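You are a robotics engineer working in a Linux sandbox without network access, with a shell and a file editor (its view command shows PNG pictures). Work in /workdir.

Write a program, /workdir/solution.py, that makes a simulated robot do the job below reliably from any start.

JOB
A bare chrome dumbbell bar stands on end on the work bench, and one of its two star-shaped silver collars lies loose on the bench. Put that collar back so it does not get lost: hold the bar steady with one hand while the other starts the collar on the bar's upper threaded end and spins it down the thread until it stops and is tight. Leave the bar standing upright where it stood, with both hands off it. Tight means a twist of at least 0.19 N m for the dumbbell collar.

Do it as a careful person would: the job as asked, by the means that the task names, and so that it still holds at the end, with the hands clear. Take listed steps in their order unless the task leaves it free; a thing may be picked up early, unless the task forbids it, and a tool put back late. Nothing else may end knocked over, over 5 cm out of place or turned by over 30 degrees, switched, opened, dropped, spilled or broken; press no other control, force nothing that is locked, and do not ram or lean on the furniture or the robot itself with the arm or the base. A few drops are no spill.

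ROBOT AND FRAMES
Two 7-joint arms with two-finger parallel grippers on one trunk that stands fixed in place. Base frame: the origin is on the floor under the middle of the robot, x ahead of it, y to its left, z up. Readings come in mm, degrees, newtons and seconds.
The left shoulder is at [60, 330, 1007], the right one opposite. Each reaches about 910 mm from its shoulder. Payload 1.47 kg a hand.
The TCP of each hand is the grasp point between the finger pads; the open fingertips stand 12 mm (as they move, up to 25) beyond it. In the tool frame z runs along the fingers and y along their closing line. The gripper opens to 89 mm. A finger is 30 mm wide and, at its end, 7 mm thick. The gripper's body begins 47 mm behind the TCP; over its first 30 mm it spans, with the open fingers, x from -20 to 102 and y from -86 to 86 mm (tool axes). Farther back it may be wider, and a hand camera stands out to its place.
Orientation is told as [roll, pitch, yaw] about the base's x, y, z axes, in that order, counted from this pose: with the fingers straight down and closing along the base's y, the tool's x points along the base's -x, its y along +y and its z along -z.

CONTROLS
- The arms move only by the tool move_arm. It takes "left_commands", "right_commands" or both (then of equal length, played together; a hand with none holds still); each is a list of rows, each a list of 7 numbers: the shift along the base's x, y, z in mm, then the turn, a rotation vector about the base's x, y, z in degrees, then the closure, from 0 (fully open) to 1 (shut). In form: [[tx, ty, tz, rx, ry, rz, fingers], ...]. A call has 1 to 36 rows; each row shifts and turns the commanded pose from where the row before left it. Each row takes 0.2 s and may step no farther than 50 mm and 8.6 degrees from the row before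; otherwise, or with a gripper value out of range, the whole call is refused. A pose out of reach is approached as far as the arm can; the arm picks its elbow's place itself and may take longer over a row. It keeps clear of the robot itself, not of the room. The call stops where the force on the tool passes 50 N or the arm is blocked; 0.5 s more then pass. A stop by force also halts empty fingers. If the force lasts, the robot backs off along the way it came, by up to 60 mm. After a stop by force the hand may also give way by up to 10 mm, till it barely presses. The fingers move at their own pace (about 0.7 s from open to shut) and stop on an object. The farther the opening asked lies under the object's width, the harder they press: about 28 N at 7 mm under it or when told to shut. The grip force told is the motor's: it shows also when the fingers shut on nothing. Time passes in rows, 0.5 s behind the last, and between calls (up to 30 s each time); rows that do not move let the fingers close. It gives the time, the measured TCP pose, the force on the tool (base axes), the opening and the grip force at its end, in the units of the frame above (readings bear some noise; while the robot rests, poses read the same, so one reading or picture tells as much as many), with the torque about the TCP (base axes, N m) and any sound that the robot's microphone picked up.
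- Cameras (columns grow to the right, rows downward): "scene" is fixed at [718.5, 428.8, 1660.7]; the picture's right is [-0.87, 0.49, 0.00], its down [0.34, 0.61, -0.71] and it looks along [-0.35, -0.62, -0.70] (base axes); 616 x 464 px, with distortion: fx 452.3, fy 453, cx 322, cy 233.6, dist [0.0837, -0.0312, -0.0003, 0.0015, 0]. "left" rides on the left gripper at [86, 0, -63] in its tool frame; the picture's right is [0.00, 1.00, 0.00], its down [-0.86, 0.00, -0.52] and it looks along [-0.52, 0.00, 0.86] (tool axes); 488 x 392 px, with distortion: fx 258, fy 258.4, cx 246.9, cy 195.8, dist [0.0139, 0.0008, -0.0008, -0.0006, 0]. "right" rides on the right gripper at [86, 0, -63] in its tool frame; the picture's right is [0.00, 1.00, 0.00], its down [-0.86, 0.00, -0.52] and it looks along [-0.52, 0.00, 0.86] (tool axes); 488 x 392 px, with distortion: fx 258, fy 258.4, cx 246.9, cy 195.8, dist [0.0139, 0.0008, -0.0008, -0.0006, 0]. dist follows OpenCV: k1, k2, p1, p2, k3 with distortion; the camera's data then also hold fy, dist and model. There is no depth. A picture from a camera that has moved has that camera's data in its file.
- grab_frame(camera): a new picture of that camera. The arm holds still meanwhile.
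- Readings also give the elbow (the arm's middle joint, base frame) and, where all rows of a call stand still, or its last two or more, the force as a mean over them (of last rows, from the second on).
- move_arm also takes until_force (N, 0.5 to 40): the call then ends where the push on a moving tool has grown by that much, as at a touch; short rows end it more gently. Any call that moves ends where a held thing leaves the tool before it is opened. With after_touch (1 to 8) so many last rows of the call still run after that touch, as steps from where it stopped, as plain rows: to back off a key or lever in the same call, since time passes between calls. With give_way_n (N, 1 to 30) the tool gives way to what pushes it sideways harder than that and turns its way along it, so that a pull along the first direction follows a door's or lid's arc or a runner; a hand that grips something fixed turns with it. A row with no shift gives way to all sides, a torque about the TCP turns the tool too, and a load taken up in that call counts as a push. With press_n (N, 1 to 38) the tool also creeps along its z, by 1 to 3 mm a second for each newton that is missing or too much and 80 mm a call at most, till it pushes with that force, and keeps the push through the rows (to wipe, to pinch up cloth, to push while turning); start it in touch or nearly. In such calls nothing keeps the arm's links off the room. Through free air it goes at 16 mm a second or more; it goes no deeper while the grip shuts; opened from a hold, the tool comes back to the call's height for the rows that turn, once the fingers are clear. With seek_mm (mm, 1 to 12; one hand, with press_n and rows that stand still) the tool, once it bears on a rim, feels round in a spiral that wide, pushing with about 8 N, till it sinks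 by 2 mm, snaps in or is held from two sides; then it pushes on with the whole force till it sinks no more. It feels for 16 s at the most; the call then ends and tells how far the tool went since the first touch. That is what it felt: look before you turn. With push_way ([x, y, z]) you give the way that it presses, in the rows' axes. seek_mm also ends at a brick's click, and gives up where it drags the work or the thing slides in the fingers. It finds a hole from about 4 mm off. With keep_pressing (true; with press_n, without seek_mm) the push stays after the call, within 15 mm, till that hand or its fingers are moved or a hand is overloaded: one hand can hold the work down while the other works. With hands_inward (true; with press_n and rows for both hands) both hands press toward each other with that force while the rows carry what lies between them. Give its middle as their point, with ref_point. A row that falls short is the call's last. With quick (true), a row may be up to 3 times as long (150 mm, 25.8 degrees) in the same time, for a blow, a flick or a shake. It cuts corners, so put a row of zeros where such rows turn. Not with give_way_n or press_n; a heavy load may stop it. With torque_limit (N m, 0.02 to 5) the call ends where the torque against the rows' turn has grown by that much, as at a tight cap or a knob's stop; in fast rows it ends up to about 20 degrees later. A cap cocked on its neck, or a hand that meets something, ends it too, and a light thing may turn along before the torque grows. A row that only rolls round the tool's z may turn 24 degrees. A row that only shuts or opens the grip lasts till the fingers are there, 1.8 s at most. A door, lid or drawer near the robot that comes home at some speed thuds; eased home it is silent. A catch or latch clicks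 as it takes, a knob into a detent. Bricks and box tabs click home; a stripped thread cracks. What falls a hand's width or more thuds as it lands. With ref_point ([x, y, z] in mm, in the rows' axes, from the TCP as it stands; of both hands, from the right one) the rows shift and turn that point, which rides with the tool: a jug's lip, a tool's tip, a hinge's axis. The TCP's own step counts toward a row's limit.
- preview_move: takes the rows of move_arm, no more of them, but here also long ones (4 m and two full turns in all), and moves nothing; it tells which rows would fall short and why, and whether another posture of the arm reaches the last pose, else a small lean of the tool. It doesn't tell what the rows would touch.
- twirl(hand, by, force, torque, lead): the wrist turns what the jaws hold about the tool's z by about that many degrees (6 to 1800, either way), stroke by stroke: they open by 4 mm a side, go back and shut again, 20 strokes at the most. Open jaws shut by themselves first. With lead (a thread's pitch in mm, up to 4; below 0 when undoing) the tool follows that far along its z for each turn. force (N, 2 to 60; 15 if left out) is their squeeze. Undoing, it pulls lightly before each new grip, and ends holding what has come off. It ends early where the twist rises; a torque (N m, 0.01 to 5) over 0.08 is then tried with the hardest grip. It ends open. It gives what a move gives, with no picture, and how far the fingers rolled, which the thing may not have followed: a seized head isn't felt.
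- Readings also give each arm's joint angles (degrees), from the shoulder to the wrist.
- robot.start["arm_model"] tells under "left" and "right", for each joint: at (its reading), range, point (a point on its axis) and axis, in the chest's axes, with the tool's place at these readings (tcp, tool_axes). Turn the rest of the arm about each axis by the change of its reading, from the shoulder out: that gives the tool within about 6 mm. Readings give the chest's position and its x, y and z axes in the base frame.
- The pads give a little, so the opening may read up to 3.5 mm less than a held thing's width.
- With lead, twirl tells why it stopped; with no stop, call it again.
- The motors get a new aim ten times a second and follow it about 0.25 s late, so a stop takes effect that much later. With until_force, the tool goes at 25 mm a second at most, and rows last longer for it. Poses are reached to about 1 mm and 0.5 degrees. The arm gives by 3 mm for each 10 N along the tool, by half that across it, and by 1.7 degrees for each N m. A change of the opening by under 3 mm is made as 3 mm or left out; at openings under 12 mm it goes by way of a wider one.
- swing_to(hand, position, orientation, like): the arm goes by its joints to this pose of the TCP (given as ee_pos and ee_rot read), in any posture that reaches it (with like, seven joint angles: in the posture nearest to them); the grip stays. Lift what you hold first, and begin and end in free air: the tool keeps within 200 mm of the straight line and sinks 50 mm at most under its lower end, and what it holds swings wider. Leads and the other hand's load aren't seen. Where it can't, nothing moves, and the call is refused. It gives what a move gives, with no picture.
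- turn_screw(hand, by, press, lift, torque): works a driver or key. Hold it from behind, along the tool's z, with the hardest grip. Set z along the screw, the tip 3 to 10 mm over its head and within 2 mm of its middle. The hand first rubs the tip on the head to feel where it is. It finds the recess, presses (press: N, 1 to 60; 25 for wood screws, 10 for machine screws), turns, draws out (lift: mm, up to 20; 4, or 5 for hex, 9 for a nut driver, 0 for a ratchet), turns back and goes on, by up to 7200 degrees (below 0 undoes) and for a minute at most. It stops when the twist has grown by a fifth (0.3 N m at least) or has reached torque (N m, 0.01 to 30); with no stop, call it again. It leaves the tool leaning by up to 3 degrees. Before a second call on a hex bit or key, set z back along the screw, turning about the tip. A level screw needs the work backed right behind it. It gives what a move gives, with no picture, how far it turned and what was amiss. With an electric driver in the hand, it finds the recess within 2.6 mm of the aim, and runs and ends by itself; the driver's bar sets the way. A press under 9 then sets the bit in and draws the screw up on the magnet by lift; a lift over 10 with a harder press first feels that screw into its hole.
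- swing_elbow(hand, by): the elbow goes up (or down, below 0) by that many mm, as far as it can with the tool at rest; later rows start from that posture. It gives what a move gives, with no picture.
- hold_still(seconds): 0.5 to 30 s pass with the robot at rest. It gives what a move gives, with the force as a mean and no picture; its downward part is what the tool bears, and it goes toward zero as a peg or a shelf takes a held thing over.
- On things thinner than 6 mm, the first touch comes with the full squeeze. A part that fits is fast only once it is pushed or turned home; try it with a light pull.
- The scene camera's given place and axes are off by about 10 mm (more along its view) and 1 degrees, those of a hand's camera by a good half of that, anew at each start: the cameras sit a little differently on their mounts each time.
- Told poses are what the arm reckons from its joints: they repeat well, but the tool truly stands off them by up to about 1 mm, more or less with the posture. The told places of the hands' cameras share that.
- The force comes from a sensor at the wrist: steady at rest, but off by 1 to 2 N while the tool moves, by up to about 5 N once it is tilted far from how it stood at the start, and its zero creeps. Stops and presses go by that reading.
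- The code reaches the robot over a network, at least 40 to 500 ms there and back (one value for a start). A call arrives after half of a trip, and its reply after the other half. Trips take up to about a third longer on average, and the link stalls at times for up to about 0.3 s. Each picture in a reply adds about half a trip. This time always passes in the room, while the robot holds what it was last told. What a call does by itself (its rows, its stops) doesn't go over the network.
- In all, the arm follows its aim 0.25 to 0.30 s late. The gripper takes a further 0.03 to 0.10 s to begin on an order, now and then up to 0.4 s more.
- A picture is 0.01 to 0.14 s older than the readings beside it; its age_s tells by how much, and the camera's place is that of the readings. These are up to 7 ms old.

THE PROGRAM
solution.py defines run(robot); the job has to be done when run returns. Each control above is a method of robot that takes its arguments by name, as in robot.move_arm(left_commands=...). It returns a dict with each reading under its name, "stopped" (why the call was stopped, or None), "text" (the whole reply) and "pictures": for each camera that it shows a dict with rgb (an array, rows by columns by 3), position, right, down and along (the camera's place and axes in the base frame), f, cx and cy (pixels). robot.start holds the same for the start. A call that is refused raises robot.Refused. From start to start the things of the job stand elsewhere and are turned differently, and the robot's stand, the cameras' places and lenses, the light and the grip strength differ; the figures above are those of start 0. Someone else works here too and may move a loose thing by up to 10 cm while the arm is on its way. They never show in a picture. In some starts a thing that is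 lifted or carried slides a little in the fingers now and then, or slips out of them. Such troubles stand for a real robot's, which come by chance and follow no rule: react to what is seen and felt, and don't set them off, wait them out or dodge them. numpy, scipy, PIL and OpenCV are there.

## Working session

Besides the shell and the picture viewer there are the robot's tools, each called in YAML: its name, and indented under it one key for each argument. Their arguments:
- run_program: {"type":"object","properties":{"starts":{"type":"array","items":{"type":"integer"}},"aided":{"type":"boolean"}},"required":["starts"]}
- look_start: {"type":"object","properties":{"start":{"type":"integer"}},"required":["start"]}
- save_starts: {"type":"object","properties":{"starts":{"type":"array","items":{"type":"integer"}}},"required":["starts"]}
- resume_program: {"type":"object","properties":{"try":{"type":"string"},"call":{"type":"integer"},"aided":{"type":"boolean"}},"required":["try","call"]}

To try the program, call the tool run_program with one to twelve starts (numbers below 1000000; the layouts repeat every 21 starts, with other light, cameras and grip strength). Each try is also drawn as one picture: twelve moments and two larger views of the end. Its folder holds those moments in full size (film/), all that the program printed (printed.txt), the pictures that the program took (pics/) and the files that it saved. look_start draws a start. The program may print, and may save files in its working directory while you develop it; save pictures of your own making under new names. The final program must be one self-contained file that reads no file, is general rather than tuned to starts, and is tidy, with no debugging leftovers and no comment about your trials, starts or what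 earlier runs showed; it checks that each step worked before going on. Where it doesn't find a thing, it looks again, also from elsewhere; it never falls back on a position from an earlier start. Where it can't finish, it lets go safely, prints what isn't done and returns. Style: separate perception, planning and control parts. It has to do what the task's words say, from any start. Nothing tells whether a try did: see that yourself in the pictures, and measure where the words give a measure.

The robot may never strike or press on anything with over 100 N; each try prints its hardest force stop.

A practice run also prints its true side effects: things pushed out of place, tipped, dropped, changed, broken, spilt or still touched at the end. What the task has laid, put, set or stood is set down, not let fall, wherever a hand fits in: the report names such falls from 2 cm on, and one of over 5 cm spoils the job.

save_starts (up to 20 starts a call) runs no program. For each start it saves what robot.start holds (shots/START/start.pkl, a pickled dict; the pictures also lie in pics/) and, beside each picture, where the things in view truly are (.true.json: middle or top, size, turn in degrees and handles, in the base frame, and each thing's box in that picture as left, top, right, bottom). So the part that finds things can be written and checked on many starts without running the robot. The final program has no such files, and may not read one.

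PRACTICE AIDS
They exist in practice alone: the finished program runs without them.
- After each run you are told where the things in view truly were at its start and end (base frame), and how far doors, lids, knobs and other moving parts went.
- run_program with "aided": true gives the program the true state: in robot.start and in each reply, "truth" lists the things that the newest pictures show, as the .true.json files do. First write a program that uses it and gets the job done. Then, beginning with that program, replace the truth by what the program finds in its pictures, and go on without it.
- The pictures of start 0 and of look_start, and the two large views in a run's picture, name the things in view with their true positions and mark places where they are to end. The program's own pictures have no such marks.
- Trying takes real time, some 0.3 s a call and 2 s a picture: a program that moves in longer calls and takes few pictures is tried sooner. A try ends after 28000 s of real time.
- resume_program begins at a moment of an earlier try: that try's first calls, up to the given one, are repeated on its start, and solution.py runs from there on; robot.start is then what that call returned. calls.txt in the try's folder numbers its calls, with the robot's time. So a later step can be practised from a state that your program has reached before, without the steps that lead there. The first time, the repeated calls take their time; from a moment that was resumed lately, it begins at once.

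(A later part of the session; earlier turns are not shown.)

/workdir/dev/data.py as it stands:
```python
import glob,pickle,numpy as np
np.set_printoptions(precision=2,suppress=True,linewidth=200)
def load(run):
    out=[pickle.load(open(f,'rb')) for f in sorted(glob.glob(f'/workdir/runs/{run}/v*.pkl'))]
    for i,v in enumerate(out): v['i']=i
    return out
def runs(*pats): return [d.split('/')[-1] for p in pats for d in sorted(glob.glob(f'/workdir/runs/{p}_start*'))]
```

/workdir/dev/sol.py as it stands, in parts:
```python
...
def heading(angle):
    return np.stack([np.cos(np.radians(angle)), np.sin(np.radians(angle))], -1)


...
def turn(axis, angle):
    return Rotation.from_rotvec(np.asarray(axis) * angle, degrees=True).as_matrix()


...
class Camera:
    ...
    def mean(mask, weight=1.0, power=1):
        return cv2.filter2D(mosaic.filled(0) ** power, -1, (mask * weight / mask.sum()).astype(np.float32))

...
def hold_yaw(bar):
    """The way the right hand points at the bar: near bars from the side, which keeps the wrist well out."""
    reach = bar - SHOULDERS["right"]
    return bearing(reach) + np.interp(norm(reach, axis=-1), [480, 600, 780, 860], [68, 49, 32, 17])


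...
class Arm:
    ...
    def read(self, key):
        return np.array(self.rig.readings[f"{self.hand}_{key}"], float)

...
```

run_program:
  starts: [32,34,38]
  aided: true

```text
start 32: the program ran to its end; ended at 847 s after 395 calls; force stops 0; side effects: none; picture: runs/037_start32/film.png
truly, at the start (base frame, mm): lower dumbbell middle [824.0, -136.0, 940.0], turned 98.0 degrees
truly, at the end (base frame, mm): lower dumbbell middle [824.0, -133.0, 940.0], turned 87.0 degrees; dumbbell collar middle [824.0, -133.0, 1050.0], turned -76.0 degrees; dumbbell collar middle [824.0, -133.0, 830.0], turned 87.0 degrees; duster middle [844.0, -285.0, 761.0], its own corners [[733.0, -405.0, 761.0], [949.0, -399.0, 763.0], [946.0, -181.0, 764.0], [731.0, -185.0, 762.0]], 100% lying open; rechargeable cell middle [829.0, -511.0, 767.0], turned -55.0 degrees; rechargeable cell middle [900.0, -483.0, 767.0], turned 12.0 degrees; rubber stamp middle [950.0, 0.0, 799.0], turned -90.0 degrees; desk fan vanes middle [1093.0, -170.0, 1025.0], turned to -0.0 degrees (shut 0.0, open 180.0); desk fan speed dial middle [1065.0, -170.0, 807.0], turned to 0.0 degrees (shut 0.0, open 120.0); coiled white lead connector middle [895.0, -565.0, 764.0], turned 180.0 degrees; mug middle [800.0, -640.0, 807.0], turned -90.0 degrees; desk fan middle [1135.0, -170.0, 959.0], turned -90.0 degrees
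truly, parts that move: desk fan vanes turns from 0 (shut) to 180 (open) degrees: -0 at the start, -0 to -0 on the way, -0 at the end; desk fan speed dial turns from 0 (shut) to 120 (open) degrees: 0 at the start, 0 to 0 on the way, 0 at the end; backup disc case lid turns from 0 (shut) to 170 (open) degrees: -0 at the start, -0 to -0 on the way, -0 at the end; spray bottle trigger turns from 0 (shut) to 20 (open) degrees: -0 at the start, -0 to -0 on the way, -0 at the end; mix disc case lid turns from 0 (shut) to 170 (open) degrees: -0 at the start, -0 to -0 on the way, -0 at the end; kitchen scale tare button slides from 0 (shut) to 2 (open) mm: -0 at the start, -0 to -0 on the way, -0 at the end
The collar went 78 mm down the thread and holds against 0.34 N m.
FAULT home
The bar stands 3 mm from where it stood.

start 34: the program ran to its end; ended at 159 s after 86 calls; force stops 0; side effects: dumbbell low was pushed out of place; dumbbell low is still touched; picture: runs/037_start34/film.png
truly, at the start (base frame, mm): lower dumbbell middle [628.0, -250.0, 940.0], turned -86.0 degrees
truly, at the end (base frame, mm): lower dumbbell middle [581.0, -16.0, 1194.0], turned -62.0 degrees; dumbbell collar middle [576.0, -35.0, 1086.0], turned -62.0 degrees; dumbbell collar middle [720.0, 353.0, 769.0], turned 0.0 degrees
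truly, parts that move: backup disc case lid turns from 0 (shut) to 170 (open) degrees: -0 at the start, -0 to -0 on the way, -0 at the end; mix disc case lid turns from 0 (shut) to 170 (open) degrees: -0 at the start, -0 to -0 on the way, -0 at the end
Taking the bar anew: the bar is not between the fingers.
Not done: screwing the collar on tight (the bar could not be slid to its spot).
Not done: leaving the bar upright in its place (the bar is not seen standing where it stood).

start 38: the program ran to its end; ended at 626 s after 326 calls; force stops 0; side effects: none; picture: runs/037_start38/film.png
truly, at the start (base frame, mm): lower dumbbell middle [591.0, -111.0, 940.0], turned -33.0 degrees
truly, at the end (base frame, mm): lower dumbbell middle [593.0, -107.0, 940.0], turned -31.0 degrees; dumbbell collar middle [593.0, -107.0, 1050.0], turned -23.0 degrees; dumbbell collar middle [593.0, -107.0, 830.0], turned -31.0 degrees; duster middle [844.0, -335.0, 761.0], its own corners [[733.0, -455.0, 761.0], [949.0, -449.0, 763.0], [946.0, -231.0, 764.0], [731.0, -235.0, 762.0]], 100% lying open
truly, parts that move: backup disc case lid turns from 0 (shut) to 170 (open) degrees: -0 at the start, -0 to -0 on the way, -0 at the end; mix disc case lid turns from 0 (shut) to 170 (open) degrees: -0 at the start, -0 to -0 on the way, -0 at the end; kitchen scale tare button slides from 0 (shut) to 2 (open) mm: -0 at the start, -0 to -0 on the way, -0 at the end
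The collar went 78 mm down the thread and holds against 0.34 N m.
FAULT home
The bar stands 4 mm from where it stood.
```

```bash
cd /workdir/dev; sed -n '/^6[0-9] /,$p' ../runs/037_start34/log.txt | cut -c1-210 | grep -v "hold_.* l p="
```

```text
60 move_ 11  t=114.4 r p=[624.0, -100.1, 994.4] F=[0.22, -0.78, -13.27] T=[-0.01, -0.01, 0.07] gap=23.5 g=27.7 q=[27, 22, -27, 119, 112, 83, -138]
     truth [('bar', [624.0, -100.0, 940.0], -77.0, 1), ('collar', [720.0, 353.0, 769.0], 0.0, 0)]
# felt [ 0.1  0.2 12.8]
61 move_ 11  t=117.3 r p=[623.2, -50.8, 994.2] F=[-0.63, -2.52, -8.68] T=[-0.32, 0.2, 0.03] gap=23.5 g=27.9 q=[31, 24, -26, 116, 114, 81, -138]
     truth [('bar', [623.0, -51.0, 940.0], -74.0, 1), ('collar', [720.0, 353.0, 769.0], 0.0, 0)]
# felt [0.9 2.  8.3]
62 move_ 11  t=120.2 r p=[621.4, -0.8, 994.1] F=[-0.07, -2.0, -11.13] T=[-0.2, 0.02, 0.07] gap=23.5 g=28.0 q=[34, 26, -23, 113, 117, 78, -137]
     truth [('bar', [622.0, -1.0, 940.0], -72.0, 1), ('collar', [720.0, 353.0, 769.0], 0.0, 0)]
# felt [ 0.4  1.5 10.7]
63 move_ 11  t=123.0 r p=[620.0, 49.8, 994.2] F=[0.35, -0.83, -11.22] T=[0.01, 0.01, 0.07] gap=23.5 g=28.0 q=[36, 29, -20, 109, 120, 74, -137]
     truth [('bar', [620.0, 50.0, 940.0], -71.0, 1), ('collar', [720.0, 353.0, 769.0], 0.0, 0)]
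# felt [-0.   0.3 10.8]
64 move_ 11  t=125.9 r p=[618.4, 100.2, 994.5] F=[-0.07, -1.51, -12.01] T=[-0.05, 0.04, 0.04] gap=23.5 g=27.7 q=[39, 31, -18, 104, 123, 69, -136]
     truth [('bar', [618.0, 100.0, 940.0], -70.0, 1), ('collar', [720.0, 353.0, 769.0], 0.0, 0)]
# felt [ 0.4  1.  11.6]
65 move_ 11  t=128.8 r p=[617.0, 149.9, 994.4] F=[0.05, -1.09, -11.93] T=[-0.05, 0.04, 0.05] gap=23.5 g=28.2 q=[43, 35, -18, 98, 126, 65, -136]
     truth [('bar', [617.0, 150.0, 940.0], -70.0, 1), ('collar', [720.0, 353.0, 769.0], 0.0, 0)]
# felt [ 0.2  0.6 11.5]
66 move_ 11  t=131.7 r p=[615.8, 200.0, 994.2] F=[-0.02, -2.01, -11.97] T=[-0.12, 0.07, 0.06] gap=23.5 g=28.4 q=[45, 39, -16, 90, 128, 60, -134]
     truth [('bar', [616.0, 200.0, 940.0], -70.0, 1), ('collar', [720.0, 353.0, 769.0], 0.0, 0)]
# felt [ 0.3  1.5 11.6]
67 hold_ 0 {'seconds': 0.5} t=132.8 r p=[615.9, 199.9, 994.2] F=[-0.3, -1.83, -11.96] T=[-0.11, 0.08, 0.06] gap=23.5 g=28.0 q=[45, 39, -16, 90, 128, 60, -134]
68 move_ 3  t=134.1 r p=[615.6, 200.2, 994.2] F=[-0.4, -2.3, -9.8] T=[-0.21, 0.12, 0.06] gap=23.5 g=28.1 q=[45, 39, -15, 90, 128, 60, -134]
69 hold_ 0 {'seconds': 0.5} t=135.2 r p=[615.6, 200.2, 994.2] F=[-0.39, -2.28, -9.85] T=[-0.21, 0.09, 0.07] gap=23.5 g=27.5 q=[45, 39, -15, 90, 128, 60, -134]
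70 move_ 3  t=136.5 r p=[615.9, 200.4, 994.2] F=[-0.8, -2.8, -0.8] T=[-0.29, 0.24, 0.11] gap=23.5 g=27.9 q=[45, 40, -15, 90, 128, 60, -134]
71 hold_ 0 {'seconds': 0.5} t=137.7 r p=[615.7, 200.5, 994.2] F=[-0.72, -2.93, -0.73] T=[-0.27, 0.18, 0.1] gap=23.5 g=27.6 q=[45, 39, -15, 90, 128, 60, -134]
72 move_ 1  t=138.7 r p=[615.8, 200.3, 993.9] F=[0.04, -1.75, -2.21] T=[0.05, 0.01, 0.07] gap=29.2 g=0.1 q=[45, 40, -15, 90, 129, 60, -135]
     truth [('bar', [614.0, 200.0, 940.0], -70.0, 1), ('collar', [720.0, 353.0, 769.0], 0.0, 0)]
73 move_ 2  t=139.8 r p=[616.2, 201.0, 991.1] F=[0.2, -0.4, -0.2] T=[0.03, 0.03, 0.06] gap=29.6 g=0.1 q=[45, 40, -15, 90, 129, 60, -136]
     truth [('bar', [614.0, 196.0, 940.0], -70.0, 0), ('collar', [720.0, 353.0, 769.0], 0.0, 0)]
74 hold_ 0 {'seconds': 0.5} t=141.0 r p=[616.3, 200.8, 990.9] F=[0.16, -0.55, -0.21] T=[0.04, 0.03, 0.08] gap=29.6 g=0.1 q=[45, 40, -15, 90, 129, 60, -136]
     truth [('bar', [615.0, 181.0, 940.0], -70.0, 5), ('collar', [720.0, 353.0, 769.0], 0.0, 0)]
75 move_ 8  t=143.3 r p=[616.1, 200.1, 914.1] F=[-0.5, -3.3, 1.4] T=[0.1, -0.06, 0.04] gap=29.6 g=0.4 q=[43, 48, -13, 89, 132, 64, -142]
     truth [('bar', [616.0, 166.0, 939.0], -70.0, 10), ('collar', [720.0, 353.0, 769.0], 0.0, 0)]
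76 move_ 1  t=144.3 r p=[615.2, 202.7, 914.7] F=[1.13, 0.53, -0.48] T=[0.64, -0.11, 0.11] gap=13.7 g=24.8 q=[43, 49, -13, 88, 133, 66, -142]
     truth [('bar', [608.0, 168.0, 940.0], -62.0, 9), ('collar', [720.0, 353.0, 769.0], 0.0, 0)]
77 move_ 1  t=145.4 r p=[615.6, 200.7, 914.9] F=[0.12, -0.71, -1.27] T=[0.25, -0.02, 0.07] gap=30.4 g=0.0 q=[43, 48, -13, 89, 133, 65, -142]
     truth [('bar', [608.0, 167.0, 940.0], -62.0, 9), ('collar', [720.0, 353.0, 769.0], 0.0, 0)]
78 move_ 7  t=147.5 r p=[615.6, 200.7, 974.6] F=[0.1, -1.2, -0.7] T=[0.07, 0.02, 0.06] gap=30.4 g=0.2 q=[45, 42, -15, 90, 130, 61, -137]
     truth [('bar', [614.0, 173.0, 940.0], -62.0, 7), ('collar', [720.0, 353.0, 769.0], 0.0, 0)]
79 move_ 1  t=148.7 r p=[615.6, 200.4, 974.8] F=[0.23, -1.35, -0.59] T=[0.09, 0.03, 0.07] gap=88.8 g=0.1 q=[45, 42, -15, 90, 130, 62, -137]
     truth [('bar', [614.0, 172.0, 940.0], -62.0, 7), ('collar', [720.0, 353.0, 769.0], 0.0, 0)]
80 move_ 10  t=151.5 r p=[580.5, 55.0, 972.6] F=[0.9, 0.5, -11.3] T=[0.61, 0.08, 0.15] gap=88.8 g=0.0 q=[36, 26, -18, 116, 122, 76, -143]
     truth [('bar', [592.0, 33.0, 937.0], -62.0, 15), ('collar', [720.0, 353.0, 769.0], 0.0, 0)]
81 move_ 2  t=152.6 r p=[574.0, 26.3, 1015.0] F=[-0.4, -0.3, -16.8] T=[0.86, 0.11, 0.02] gap=88.8 g=0.0 q=[39, 15, -22, 118, 107, 64, -131]
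     truth [('bar', [581.0, -18.0, 981.0], -62.0, 11), ('collar', [720.0, 353.0, 769.0], 0.0, 0)]
82 grab right v11 
# fit 124 [553.7 172.9] 0.26
83 move_ 1  t=154.0 r p=[574.3, 26.7, 1017.1] F=[-0.11, -0.54, -15.85] T=[0.78, 0.12, 0.04] gap=88.8 g=0.2 q=[39, 15, -22, 118, 107, 64, -131]
     truth [('bar', [581.0, -18.0, 983.0], -62.0, 10), ('collar', [720.0, 353.0, 769.0], 0.0, 0)]
84 move_ 8  t=156.3 r p=[575.3, 27.5, 1227.8] F=[-0.2, -0.1, -16.8] T=[0.84, 0.09, -0.03] gap=88.8 g=0.0 q=[40, 2, -20, 103, 88, 56, -100]
     truth [('bar', [581.0, -17.0, 1193.0], -62.0, 11), ('collar', [720.0, 353.0, 769.0], 0.0, 0)]
85 move_ 1  t=157.4 l p=[618.3, 379.9, 1178.9] F=[0.03, 0.01, 0.23] T=[-0.01, -0.01, 0.0] gap=73.9 g=0.0 q=[-4, 29, -3, 42, 2, 110, 89]
     truth [('bar', [581.0, -16.0, 1194.0], -62.0, 10), ('collar', [720.0, 353.0, 769.0], 0.0, 0)]
86 move_ 4  t=159.1 l p=[600.4, 475.0, 1180.6] F=[-0.1, -0.1, 0.7] T=[0.03, -0.02, 0.01] gap=73.9 g=0.0 q=[-12, 29, -7, 41, 4, 110, 88]
```

View /workdir/runs/037_start34/film.png

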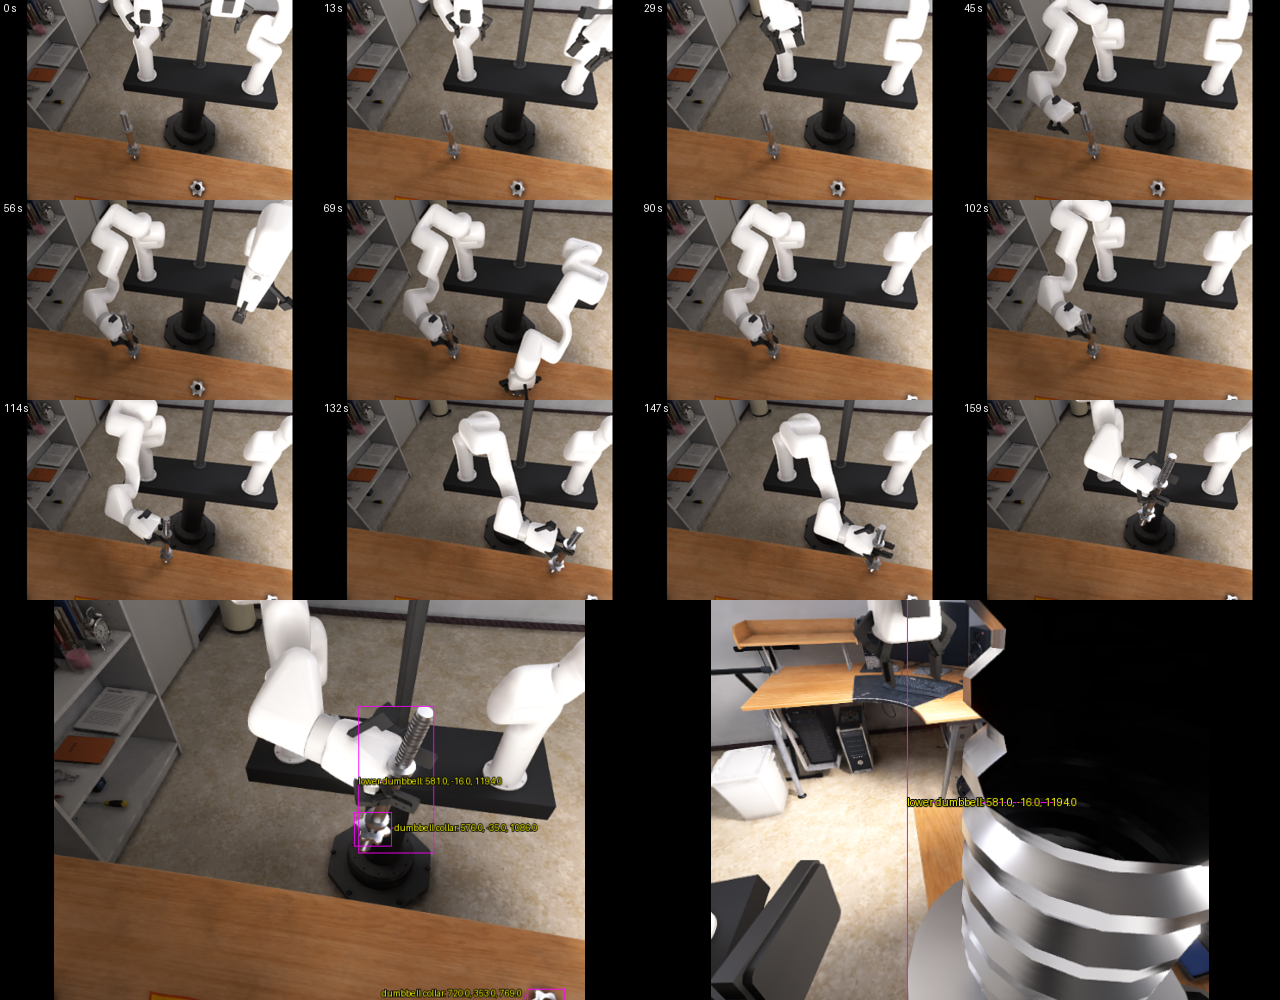

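```bash
cd /workdir/dev; cat > rock.py <<'E'
import sys,re,numpy as np,sol
from data import runs
np.set_printoptions(precision=2,suppress=True,linewidth=200)
rows=[]
for run in runs(*sys.argv[1:]):
    L=open(f'/workdir/runs/{run}/log.txt').read().split('\n')
    ev=[];bar=None
    for l in L:
        m=re.match(r'(\d+) (\w+) .* r p=(\[.*?\]) F=(\[.*?\]) T=(\[.*?\]) gap=([\d.]+)',l)
        if m: ev.append(dict(n=int(m[1]),k=m[2],p=np.array(eval(m[3])),F=np.array(eval(m[4])),T=np.array(eval(m[5])),gap=float(m[6]),bar=bar))
        m=re.search(r"\('bar', (\[.*?\]), .*?, (\d+)\)",l)
        if m:
            bar=(np.array(eval(m[1])),int(m[2]))
            if ev and int(re.match(r'\d+',prev)[0])==ev[-1]['n']: ev[-1]['bar']=bar
        if re.match(r'\d+ ',l): prev=l
    for i in range(1,len(ev)-3):
        a,b=ev[i-1],ev[i]
        if 20<a['gap']<26 and 27<b['gap']<33 and a['bar']:
            h=sol.heading(sol.hold_yaw(a['p'][:2])); c=np.array([-h[1],h[0]])
            j=i
            while j<len(ev)-1 and ev[j]['gap']>27 and j<i+5: j+=1
            seq=[e['bar'] for e in ev[i-1:j]]
            al=[(s[0][:2]-seq[0][0][:2])@h for s in seq]; ac=[(s[0][:2]-seq[0][0][:2])@c for s in seq]
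            kind='unhook' if a['p'][2]>960 else ('hook' if ev[i+1]['p'][2]>982 else 'release')
            rows.append((kind,max(np.abs(al)),run,a['n'],np.round(al).astype(int),np.round(ac).astype(int),[s[1] for s in seq]))
for k in('unhook','hook','release'):
    r=sorted([x for x in rows if x[0]==k],key=lambda x:-x[1])
    print(k,len(r),'amplitude percentiles',np.percentile([x[1] for x in r],[25,50,75,90,97]))
    for x in r[:9]: print('  ',*x[2:])
E
python rock.py 019 029 030 032 035 036 037
```

```text
unhook 108 amplitude percentiles [0.89 1.93 3.19 5.1  7.2 ]
   037_start34 71 [  0   0  -4 -19 -33] [ 0  2  1 -3 -8] [1, 1, 0, 5, 10]
   035_start21 76 [ 0  0 -3 -8 -6] [ 0  1  0 -2  0] [2, 2, 1, 1, 0]
   029_start8 273 [0 1 6 6 8] [ 0 -3  2  2  0] [3, 4, 1, 2, 2]
   037_start38 316 [0 1 5 7 3] [ 0 -2  1  0  0] [1, 1, 1, 1, 0]
   019_start6 301 [0 0 7 6 6] [ 0 -1  1  1  1] [2, 2, 0, 0, 0]
   019_start3 96 [ 0  0 -5 -3 -3] [ 0 -2  2  1  1] [1, 2, 1, 0, 0]
   019_start19 99 [ 0 -1 -5 -4 -4] [ 0 -2  2  2  2] [1, 2, 0, 0, 0]
   035_start110 82 [ 0 -1 -4 -5 -5] [ 0 -1 -1  1  1] [1, 2, 1, 0, 0]
   019_start6 72 [ 0  0 -3 -5 -5] [0 2 3 1 0] [2, 2, 1, 0, 0]
hook 111 amplitude percentiles [0.09 0.51 1.08 2.11 3.03]
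   029_start2 268 [  0 111 111 111 111] [ 0 54 54 54 54] [0, 0, 0, 0, 0]
   030_start11 245 [ 0 -4  0  0  0] [0 1 0 0 0] [0, 1, 0, 0, 0]
   037_start32 25 [ 0 -4  0  0  0] [0 1 0 0 0] [0, 1, 0, 0, 0]
   019_start19 25 [ 0 -3  0  0  0] [0 1 0 0 0] [0, 1, 0, 0, 0]
   037_start38 295 [0 3 0 0 0] [0 1 0 0 0] [0, 1, 0, 0, 0]
   037_start32 362 [ 0 -3  0  0  0] [0 1 0 0 0] [0, 1, 0, 0, 0]
   019_start2 198 [ 0 -3  0  0  0] [ 0 -2  0  0  0] [0, 1, 0, 0, 0]
   019_start3 61 [ 0 -2  0  0  0] [0 4 1 1 1] [0, 1, 0, 0, 0]
   019_start9 283 [0 2 0 0 0] [0 4 1 1 1] [0, 1, 0, 0, 0]
release 38 amplitude percentiles [0.28 0.61 0.83 1.38 2.35]
   037_start38 321 [0 3 0 0] [0 1 0 0] [0, 1, 0, 0]
   036_start25 396 [ 0  2 -1 -1] [ 0 -3  2  2] [1, 2, 0, 0]
   032_start110 286 [ 0 -2 -1 -1] [0 4 2 2] [1, 1, 0, 0]
   030_start11 280 [ 0 -1 -1 -1] [0 3 4 3] [1, 0, 0, 0]
   036_start28 623 [ 0 -1 -1 -1] [0 3 3 6] [1, 0, 0, 1]
   029_start12 382 [ 0 -1 -1  0] [0 3 3 4] [1, 0, 0, 0]
   035_start22 305 [ 0 -1 -1 -1] [0 2 2 2] [1, 0, 0, 0]
   035_start21 308 [ 0 -1  0  0] [0 0 0 0] [0, 0, 0, 0]
   030_start10 294 [0 1 0 1] [0 2 1 2] [1, 0, 0, 0]
```

```bash
cd /workdir/dev; cat > ../solution.py <<'E'
import sys
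sys.path.insert(0,'/workdir/dev')
import numpy as np, sol
np.set_printoptions(precision=2,suppress=True,linewidth=200)
def run(robot):
    mv=lambda rows,**k: robot.move_arm(right_commands=rows,**k)
    h=sol.heading(sol.hold_yaw(np.array(robot.start['right_ee_pos'][:2]))); c=np.array([-h[1],h[0]])
    F0=np.array([0.16,-0.55,-0.21]); T0=np.array([0.04,0.03,0.07])
    def bar(r): return [(t['centre'],t['tilt']) for t in r.get('truth',[]) if t['name']=='lower dumbbell']
    def show(tag):
        rs=[robot.hold_still(seconds=0.5) for _ in range(2)]; r=rs[-1]
        F=np.mean([x['right_mean force'] for x in rs],0)-F0; T=np.mean([x['right_ft_torque'] for x in rs],0)-T0
        H=(r['right_ee_pos'][2]-760)/1000
        push=F[:2]+np.array([T[1],-T[0]])/H
        p=np.array(r['right_ee_pos'][:2])-[615.8,200.3]
        print(tag,f'pos {p@h:.1f} {p@c:.1f} F {F[:2]@h:.2f} {F[:2]@c:.2f} {F[2]:.1f} push {push@h:.2f} {push@c:.2f}',bar(r))
    show('start')
    for d in [-1]*12+[1]*12+[-1]*6:
        mv([[*(d*h),0,0,0,0,1]]); show(d)
    mv([[0,0,0,0,0,0,1-29/89]])
    for i in range(2): print(bar(mv([[0,0,-2,0,0,0,1-29/89]])))
    for i in range(6): print(bar(robot.hold_still(seconds=0.5)))
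E
```

```text
(no output)
```

resume_program:
  try: "037_start34"
  call: 71
  aided: true

```text
start 34: the program ran to its end; ended at 246 s after 101 calls; force stops 0; side effects: dumbbell low was pushed out of place; picture: runs/038_start34/film.png
truly, at the start (base frame, mm): lower dumbbell middle [628.0, -250.0, 940.0], turned -86.0 degrees
truly, at the end (base frame, mm): lower dumbbell middle [614.0, 196.0, 940.0], turned -69.0 degrees; dumbbell collar middle [614.0, 196.0, 830.0], turned -69.0 degrees; dumbbell collar middle [720.0, 353.0, 769.0], turned 0.0 degrees; backup disc case lid middle [880.0, 110.0, 770.0], turned to -0.0 degrees (shut 0.0, open 170.0); mix disc case lid middle [882.0, 290.0, 770.0], turned to -0.0 degrees (shut 0.0, open 170.0); backup disc case middle [886.0, 110.0, 764.0], turned -90.0 degrees; mix disc case middle [888.0, 290.0, 764.0], turned -90.0 degrees
truly, parts that move: backup disc case lid turns from 0 (shut) to 170 (open) degrees: -0 at the start, -0 to -0 on the way, -0 at the end; mix disc case lid turns from 0 (shut) to 170 (open) degrees: -0 at the start, -0 to -0 on the way, -0 at the end
0], 1)]
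-1 pos -2.0 0.1 F -1.02 0.06 0.4 push -0.60 -0.23 [([615.0, 199.0, 940.0], 1)]
-1 pos -2.2 0.2 F -0.76 -0.04 0.2 push -0.54 -0.23 [([615.0, 198.0, 940.0], 1)]
-1 pos -3.2 -0.0 F 0.30 0.59 -0.1 push -0.13 0.27 [([615.0, 198.0, 940.0], 0)]
-1 pos -4.1 -0.5 F 0.61 1.00 0.2 push 0.00 0.59 [([615.0, 197.0, 940.0], 0)]
-1 pos -4.9 -0.0 F 1.08 0.98 0.2 push -0.07 0.58 [([615.0, 196.0, 940.0], 0)]
-1 pos -6.0 0.3 F 1.69 0.76 0.2 push 0.22 0.65 [([615.0, 196.0, 940.0], 0)]
-1 pos -7.1 -0.4 F 2.38 1.14 0.1 push 0.79 0.72 [([615.0, 195.0, 940.0], 1)]
-1 pos -7.7 -0.1 F 2.17 0.64 0.2 push 0.71 0.34 [([615.0, 194.0, 940.0], 1)]
-1 pos -8.6 -0.1 F 2.27 0.11 0.1 push 0.76 -0.16 [([614.0, 194.0, 940.0], 1)]
-1 pos -9.5 -0.6 F 2.75 0.79 0.2 push 0.92 0.27 [([615.0, 193.0, 940.0], 1)]
-1 pos -10.5 -0.4 F 2.91 0.56 0.0 push 0.50 0.28 [([614.0, 192.0, 940.0], 1)]
1 pos -9.8 -0.1 F 2.04 0.31 -0.2 push 0.02 -0.02 [([614.0, 193.0, 940.0], 1)]
1 pos -9.2 -0.1 F 1.69 0.20 -0.2 push 0.14 -0.08 [([614.0, 193.0, 940.0], 1)]
1 pos -8.0 -0.0 F 1.14 0.78 -0.3 push 0.16 0.53 [([614.0, 194.0, 940.0], 1)]
1 pos -7.4 0.1 F 0.84 0.66 -0.2 push 0.30 0.44 [([615.0, 194.0, 940.0], 1)]
1 pos -6.3 -0.2 F -0.05 0.99 -0.0 push 0.33 0.61 [([615.0, 195.0, 940.0], 0)]
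1 pos -6.3 -0.2 F -0.06 0.98 -0.1 push 0.34 0.65 [([615.0, 195.0, 940.0], 0)]
1 pos -4.9 -0.1 F -2.07 1.14 0.7 push -0.81 0.80 [([615.0, 196.0, 940.0], 0)]
1 pos -4.6 0.3 F -2.44 0.74 0.8 push -1.07 0.69 [([615.0, 197.0, 940.0], 0)]
1 pos -3.8 -0.3 F -2.26 0.65 1.1 push -0.65 0.32 [([615.0, 197.0, 940.0], 0)]
1 pos -2.5 -0.1 F -2.22 1.12 1.3 push -0.43 0.86 [([616.0, 198.0, 940.0], 1)]
1 pos -1.3 -0.5 F -2.32 0.38 1.3 push -0.69 0.13 [([616.0, 199.0, 940.0], 1)]
1 pos -0.3 0.4 F -2.85 -0.06 1.1 push -1.11 0.07 [([616.0, 200.0, 940.0], 1)]
-1 pos -1.1 -0.2 F -2.05 0.36 0.9 push -0.78 0.17 [([616.0, 199.0, 940.0], 1)]
-1 pos -1.7 -0.2 F -1.54 0.10 0.6 push -0.67 -0.05 [([616.0, 199.0, 940.0], 1)]
-1 pos -2.7 -0.1 F -1.00 0.63 0.5 push -0.66 0.32 [([616.0, 198.0, 940.0], 1)]
-1 pos -3.6 -0.3 F 0.11 0.76 -0.1 push -0.34 0.54 [([615.0, 197.0, 940.0], 0)]
-1 pos -4.2 -0.4 F 0.58 0.77 -0.3 push -0.40 0.43 [([615.0, 197.0, 940.0], 0)]
-1 pos -5.1 0.2 F 1.35 0.77 0.1 push 0.19 0.85 [([615.0, 196.0, 940.0], 0)]
[([614.0, 196.0, 940.0], 0)]
[([614.0, 196.0, 940.0], 0)]
[([614.0, 196.0, 940.0], 0)]
[([614.0, 196.0, 940.0], 0)]
[([614.0, 196.0, 940.0], 0)]
[([614.0, 196.0, 940.0], 0)]
[([614.0, 196.0, 940.0], 0)]
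[([614.0, 196.0, 940.0], 0)]
```

```bash
cd /workdir/dev; cat > ../solution.py <<'E'
import sys
sys.path.insert(0,'/workdir/dev')
import numpy as np, sol
def run(robot):
    mv=lambda rows,**k: robot.move_arm(right_commands=rows,**k)
    def bar(r): print(r['t'],r.get('right_ee_pos'),r.get('right_ft_force'),r.get('right_ft_torque'),[(t['centre'],t['tilt'],t['yaw']) for t in r.get('truth',[]) if 'dumb' in t['name'] and t['centre'][2]>800])
    bar(robot.start)
    bar(mv([[0,0,-2,0,0,0,1-29/89]]*2))
    for i in range(6): bar(robot.hold_still(seconds=0.5))
E
```

```text
(no output)
```

resume_program:
  try: "037_start34"
  call: 72
  aided: true

```text
start 34: the program ran to its end; ended at 147 s after 7 calls; force stops 0; side effects: dumbbell low was pushed out of place; dumbbell low is still touched; picture: runs/039_start34/film.png
truly, at the start (base frame, mm): lower dumbbell middle [628.0, -250.0, 940.0], turned -86.0 degrees
truly, at the end (base frame, mm): lower dumbbell middle [615.0, 181.0, 940.0], turned -70.0 degrees; dumbbell collar middle [615.0, 190.0, 831.0], turned -70.0 degrees; dumbbell collar middle [720.0, 353.0, 769.0], turned 0.0 degrees; backup disc case lid middle [880.0, 110.0, 770.0], turned to -0.0 degrees (shut 0.0, open 170.0); mix disc case lid middle [882.0, 290.0, 770.0], turned to -0.0 degrees (shut 0.0, open 170.0); backup disc case middle [886.0, 110.0, 764.0], turned -90.0 degrees; mix disc case middle [888.0, 290.0, 764.0], turned -90.0 degrees
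truly, parts that move: backup disc case lid turns from 0 (shut) to 170 (open) degrees: -0 at the start, -0 to -0 on the way, -0 at the end; mix disc case lid turns from 0 (shut) to 170 (open) degrees: -0 at the start, -0 to -0 on the way, -0 at the end
138.7 [615.7, 200.3, 994.3] [0.3, -1.3, -2.2] [0.05, 0.01, 0.07] [([614.0, 200.0, 940.0], 1, -70.0), ([614.0, 198.0, 830.0], 1, -70.0)]
139.8 [616.2, 201.1, 991.0] [0.2, -0.4, -0.3] [0.04, 0.03, 0.07] [([614.0, 197.0, 940.0], 0, -70.0), ([614.0, 197.0, 830.0], 0, -70.0)]
141.0 [616.3, 200.9, 990.8] [0.3, -0.6, -0.2] [0.04, 0.03, 0.08] [([615.0, 181.0, 940.0], 5, -70.0), ([615.0, 190.0, 831.0], 5, -70.0)]
142.1 [616.3, 200.9, 990.8] [0.2, -0.6, -0.3] [0.04, 0.03, 0.07] [([615.0, 181.0, 940.0], 5, -70.0), ([615.0, 190.0, 831.0], 5, -70.0)]
143.3 [616.3, 200.9, 990.8] [0.3, -0.6, -0.3] [0.03, 0.03, 0.08] [([615.0, 181.0, 940.0], 5, -70.0), ([615.0, 190.0, 831.0], 5, -70.0)]
144.4 [616.3, 200.9, 990.8] [0.2, -0.7, -0.3] [0.05, 0.03, 0.07] [([615.0, 181.0, 940.0], 5, -70.0), ([615.0, 190.0, 831.0], 5, -70.0)]
145.6 [616.3, 200.9, 990.8] [0.2, -0.7, -0.1] [0.03, 0.04, 0.08] [([615.0, 181.0, 940.0], 5, -70.0), ([615.0, 190.0, 831.0], 5, -70.0)]
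146.8 [616.3, 200.9, 990.8] [0.3, -0.6, -0.2] [0.03, 0.03, 0.08] [([615.0, 181.0, 940.0], 5, -70.0), ([615.0, 190.0, 831.0], 5, -70.0)]
```

```bash
cd /workdir/dev; cat > zero.py <<'E'
import sys,re,numpy as np,sol
from data import runs
np.set_printoptions(precision=2,suppress=True,linewidth=200)
out=[]
for run in runs(*sys.argv[1:]):
    L=open(f'/workdir/runs/{run}/log.txt').read().split('\n')
    z=[]
    for l in L:
        m=re.match(r'(\d+) hold_ .* r p=(\[.*?\]) F=(\[.*?\]) T=(\[.*?\]) gap=([\d.]+)',l)
        if m and 27<float(m[5])<33:
            p,F,T=(np.array(eval(m[i])) for i in(2,3,4)); R=sol.turn(sol.UP,sol.hold_yaw(p[:2]))
            z.append((F,T,F@R,T@R,p))
    for a,b in zip(z[::2],z[1::2]):
        push=lambda F,T:F[:2]+np.array([T[1],-T[0]])/0.234
        out.append(np.r_[push(b[0]-a[0],b[1]-a[1]),push(b[2]-a[2],b[3]-a[3]),(b[2]-a[2])[:2],(b[3]-a[3])[:2],a[2],a[3]])
o=np.array(out); print(len(o)); print('std',o.std(0)); print('mad',np.median(np.abs(o),0)); print('p90',np.percentile(np.abs(o),90,axis=0))
E
python zero.py 029 030 032 035 036 037
```

```text
94
std [0.54 0.74 0.75 0.81 0.62 0.81 0.02 0.08 1.03 0.91 1.37 0.04 0.21 0.14]
mad [0.22 0.22 0.24 0.19 0.19 0.2  0.01 0.03 0.47 0.47 0.46 0.01 0.09 0.09]
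p90 [0.82 1.38 1.34 1.35 0.99 1.38 0.03 0.1  1.21 1.49 2.17 0.04 0.33 0.2 ]
```

```bash
cd /workdir/dev; cat > ../solution.py <<'E'
import sys
sys.path.insert(0,'/workdir/dev')
import numpy as np, sol
def run(robot):
    mv=lambda rows,**k: robot.move_arm(right_commands=rows,**k)
    def bar(r): print(r['t'],r.get('right_ee_pos'),r.get('right_ft_force'),r.get('right_ft_torque'),[(t['centre'],t['tilt'],t['yaw']) for t in r.get('truth',[]) if 'dumb' in t['name'] and t['centre'][2]>800])
    bar(robot.start)
    bar(mv([[0,0,-0.1,0,0,0,1-29/89]]*30))
    for i in range(3): bar(robot.hold_still(seconds=0.5))
E
```

```text
(no output)
```

resume_program:
  try: "037_start34"
  call: 72
  aided: true

```text
start 34: the program ran to its end; ended at 149 s after 4 calls; force stops 0; side effects: dumbbell low was pushed out of place; picture: runs/040_start34/film.png
truly, at the start (base frame, mm): lower dumbbell middle [628.0, -250.0, 940.0], turned -86.0 degrees
truly, at the end (base frame, mm): lower dumbbell middle [614.0, 197.0, 940.0], turned -70.0 degrees; dumbbell collar middle [614.0, 197.0, 830.0], turned -70.0 degrees; dumbbell collar middle [720.0, 353.0, 769.0], turned 0.0 degrees; backup disc case lid middle [880.0, 110.0, 770.0], turned to -0.0 degrees (shut 0.0, open 170.0); mix disc case lid middle [882.0, 290.0, 770.0], turned to -0.0 degrees (shut 0.0, open 170.0); backup disc case middle [886.0, 110.0, 764.0], turned -90.0 degrees; mix disc case middle [888.0, 290.0, 764.0], turned -90.0 degrees
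truly, parts that move: backup disc case lid turns from 0 (shut) to 170 (open) degrees: -0 at the start, -0 to -0 on the way, -0 at the end; mix disc case lid turns from 0 (shut) to 170 (open) degrees: -0 at the start, -0 to -0 on the way, -0 at the end
138.7 [615.7, 200.3, 994.3] [0.3, -1.3, -2.2] [0.05, 0.01, 0.07] [([614.0, 200.0, 940.0], 1, -70.0), ([614.0, 198.0, 830.0], 1, -70.0)]
145.4 [615.6, 201.2, 992.2] [0.2, -0.5, -0.1] [0.02, 0.04, 0.06] [([614.0, 197.0, 940.0], 0, -70.0), ([614.0, 197.0, 830.0], 0, -70.0)]
146.6 [615.6, 201.1, 992.2] [0.1, -0.6, -0.1] [0.02, 0.03, 0.06] [([614.0, 197.0, 940.0], 0, -70.0), ([614.0, 197.0, 830.0], 0, -70.0)]
147.7 [615.6, 201.2, 992.2] [0.2, -0.5, -0.1] [0.02, 0.03, 0.07] [([614.0, 197.0, 940.0], 0, -70.0), ([614.0, 197.0, 830.0], 0, -70.0)]
148.9 [615.6, 201.1, 992.2] [0.1, -0.6, -0.1] [0.02, 0.04, 0.07] [([614.0, 197.0, 940.0], 0, -70.0), ([614.0, 197.0, 830.0], 0, -70.0)]
```

```bash
cd /workdir/dev; cat > zero.py <<'E'
import sys,re,numpy as np,sol
from data import runs
np.set_printoptions(precision=2,suppress=True,linewidth=200)
for run in runs(*sys.argv[1:]):
    L=open(f'/workdir/runs/{run}/log.txt').read().split('\n')
    z=[]
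    for l in L:
        m=re.match(r'(\d+) hold_ .* r p=(\[.*?\]) F=(\[.*?\]) T=(\[.*?\]) gap=([\d.]+)',l)
        if m and 27<float(m[5])<33:
            p,F,T=(np.array(eval(m[i])) for i in(2,3,4)); y=sol.hold_yaw(p[:2]); R=sol.turn(sol.UP,y)
            z.append(f"  {m[1]:>4} yaw {y:.0f} z {p[2]:.0f} base {F} tool {F@R} T {T@R}")
    print(run); print('\n'.join(z[:8]))
E
python zero.py 035 037 | head -70
```

```text
035_start110
    54 yaw 66 z 990 base [-0.33 -0.57  0.06] tool [-0.66  0.07  0.06] T [ 0.01 -0.03  0.01]
    85 yaw 75 z 991 base [-0.39 -0.43  0.15] tool [-0.51  0.27  0.15] T [ 0.02  0.05 -0.05]
   266 yaw 76 z 990 base [-0.19 -0.43 -0.17] tool [-0.46  0.08 -0.17] T [ 0.02 -0.04  0.01]
   295 yaw 66 z 990 base [-0.19 -0.36 -0.03] tool [-0.41  0.03 -0.03] T [ 0.02 -0.    0.  ]
035_start21
    52 yaw 74 z 989 base [ 0.38 -0.29  0.04] tool [-0.17 -0.45  0.04] T [-0.02  0.02  0.07]
    79 yaw 79 z 990 base [ 0.31 -0.43 -0.02] tool [-0.36 -0.39 -0.02] T [-0.01  0.01  0.06]
   285 yaw 79 z 990 base [ 1.02 -0.74  0.02] tool [-0.53 -1.14  0.02] T [-0.    0.02  0.19]
   306 yaw 74 z 990 base [ 1.15 -0.41  0.62] tool [-0.08 -1.22  0.62] T [-0.01  0.1   0.21]
035_start22
    52 yaw 34 z 990 base [ 0.32  0.39 -0.38] tool [ 0.48  0.14 -0.38] T [ 0.09 -0.1  -0.08]
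    81 yaw 79 z 990 base [ 0.31  0.24 -0.47] tool [ 0.3  -0.26 -0.47] T [ 0.05 -0.07 -0.03]
   277 yaw 79 z 990 base [ 0.55  0.26 -0.72] tool [ 0.36 -0.49 -0.72] T [ 0.06 -0.06 -0.02]
   303 yaw 34 z 990 base [0.4  1.28 0.09] tool [1.05 0.83 0.09] T [ 0.09 -0.06 -0.09]
035_start23
    85 yaw 58 z 989 base [ 0.03 -0.08 -1.71] tool [-0.05 -0.07 -1.71] T [-0.01 -0.23 -0.01]
   109 yaw 77 z 990 base [ 0.42 -0.01 -1.29] tool [ 0.09 -0.41 -1.29] T [ 0.   -0.14  0.  ]
   202 yaw 77 z 989 base [ 0.68  0.14 -1.9 ] tool [ 0.29 -0.63 -1.9 ] T [-0.01 -0.24  0.09]
   221 yaw 77 z 990 base [ 0.67  0.16 -1.69] tool [ 0.31 -0.62 -1.69] T [-0.01 -0.19  0.1 ]
   245 yaw 77 z 990 base [ 0.59 -0.15 -1.58] tool [-0.02 -0.61 -1.58] T [-0.01 -0.2   0.08]
   264 yaw 77 z 989 base [ 0.91 -0.11 -1.56] tool [ 0.1  -0.91 -1.56] T [-0.01 -0.21  0.11]
   456 yaw 77 z 989 base [ 1.02  0.4  -2.16] tool [ 0.62 -0.9  -2.16] T [-0.02 -0.27  0.13]
   485 yaw 58 z 990 base [ 0.72 -0.18 -1.93] tool [ 0.23 -0.71 -1.93] T [-0.04 -0.26  0.09]
035_start24
    33 yaw 84 z 989 base [-0.01  0.11  0.19] tool [0.11 0.02 0.19] T [ 0.03  0.02 -0.01]
    45 yaw 84 z 990 base [0.01 0.07 0.26] tool [ 0.07 -0.    0.26] T [ 0.03  0.04 -0.02]
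    69 yaw 84 z 989 base [ 0.18 -0.07  0.25] tool [-0.05 -0.19  0.25] T [0.03 0.03 0.02]
    95 yaw 79 z 991 base [-0.25 -0.14  0.2 ] tool [-0.18  0.22  0.2 ] T [ 0.02  0.05 -0.03]
   166 yaw 79 z 989 base [0.06 0.02 0.16] tool [ 0.03 -0.06  0.16] T [0.01 0.03 0.  ]
   181 yaw 81 z 991 base [0.06 0.11 0.1 ] tool [ 0.12 -0.04  0.1 ] T [0.02 0.   0.  ]
   206 yaw 81 z 990 base [0.12 0.22 0.02] tool [ 0.24 -0.09  0.02] T [0.03 0.01 0.01]
   223 yaw 79 z 990 base [0.24 0.25 0.21] tool [ 0.29 -0.19  0.21] T [ 0.02  0.06 -0.01]
035_start25
    52 yaw 52 z 989 base [-0.03 -0.37 -1.27] tool [-0.31 -0.2  -1.27] T [ 0.01 -0.12  0.  ]
    75 yaw 79 z 990 base [-0.85 -0.57 -0.54] tool [-0.72  0.72 -0.54] T [ 0.05 -0.04 -0.11]
   267 yaw 79 z 990 base [-0.97 -0.98 -0.85] tool [-1.15  0.76 -0.85] T [ 0.03 -0.1  -0.13]
   290 yaw 52 z 989 base [-0.2  -0.82 -1.24] tool [-0.77 -0.34 -1.24] T [ 0.01 -0.17  0.1 ]
035_start27
    53 yaw 81 z 989 base [-0.22  0.4  -0.17] tool [ 0.36  0.28 -0.17] T [-0.   -0.04 -0.05]
    78 yaw 79 z 990 base [-0.03  0.6   0.22] tool [0.58 0.14 0.22] T [ 0.    0.04 -0.03]
   122 yaw 80 z 990 base [-0.01  0.58 -0.19] tool [ 0.57  0.12 -0.19] T [-0.   -0.05 -0.03]
   143 yaw 80 z 989 base [ 0.1   0.46 -0.12] tool [ 0.47 -0.02 -0.12] T [-0.01 -0.03 -0.02]
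   167 yaw 80 z 990 base [0.07 0.4  0.06] tool [ 0.41 -0.    0.06] T [0.01 0.02 0.03]
   184 yaw 79 z 990 base [0.23 0.49 0.23] tool [ 0.52 -0.13  0.23] T [0.   0.03 0.02]
   379 yaw 79 z 990 base [0.38 1.47 0.67] tool [ 1.51 -0.1   0.67] T [0.01 0.1  0.02]
   398 yaw 81 z 990 base [0.27 1.33 0.85] tool [ 1.36 -0.05  0.85] T [0.01 0.13 0.01]
035_start28
    33 yaw 34 z 990 base [ 0.42  0.84 -1.55] tool [ 0.82  0.46 -1.55] T [ 0.01 -0.24 -0.07]
    60 yaw 86 z 990 base [ 1.21 -0.56 -2.1 ] tool [-0.48 -1.24 -2.1 ] T [-0.01 -0.33  0.18]
   250 yaw 86 z 989 base [ 1.29 -0.8  -2.21] tool [-0.72 -1.34 -2.21] T [ 0.   -0.33  0.17]
   278 yaw 34 z 990 base [ 0.43  0.87 -1.21] tool [ 0.84  0.48 -1.21] T [ 0.01 -0.2  -0.07]
037_start32
    33 yaw 45 z 989 base [ 0.84  1.38 -1.95] tool [ 1.57  0.38 -1.95] T [-0.09 -0.21 -0.07]
    69 yaw 92 z 990 base [1.51 1.57 0.33] tool [ 1.52 -1.56  0.33] T [-0.    0.19  0.2 ]
   320 yaw 92 z 990 base [1.95 1.26 0.03] tool [ 1.19 -2.    0.03] T [-0.02  0.17  0.27]
   347 yaw 45 z 988 base [ 0.55  1.78 -1.92] tool [ 1.65  0.87 -1.92] T [-0.1  -0.18 -0.02]
   365 yaw 46 z 989 base [ 1.12  1.43 -1.55] tool [ 1.81  0.18 -1.55] T [-0.1  -0.13 -0.05]
   388 yaw 45 z 989 base [ 1.44  1.22 -1.59] tool [ 1.88 -0.17 -1.59] T [-0.1  -0.15  0.01]
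037_start34
    52 yaw 61 z 988 base [ 0.3  -0.53 -0.42] tool [-0.32 -0.52 -0.42] T [ 0.03 -0.07  0.1 ]
    74 yaw 77 z 991 base [ 0.16 -0.55 -0.21] tool [-0.5  -0.28 -0.21] T [ 0.04 -0.03  0.08]
037_start38
    62 yaw 75 z 989 base [-1.21  0.17 -1.47] tool [-0.14  1.21 -1.47] T [ 0.02 -0.21 -0.18]
    77 yaw 84 z 990 base [-1.19 -0.01 -1.37] tool [-0.14  1.18 -1.37] T [ 0.02 -0.22 -0.19]
   264 yaw 84 z 989 base [-1.58 -0.38 -1.31] tool [-0.55  1.53 -1.31] T [ 0.03 -0.17 -0.21]
   280 yaw 75 z 990 base [-1.8  -0.24 -1.24] tool [-0.69  1.68 -1.24] T [ 0.02 -0.14 -0.23]
   298 yaw 75 z 989 base [-1.92 -0.23 -1.34] tool [-0.71  1.8  -1.34] T [ 0.02 -0.18 -0.25]
   319 yaw 75 z 989 base [-1.78 -0.16 -1.19] tool [-0.61  1.68 -1.19] T [ 0.01 -0.13 -0.26]
```

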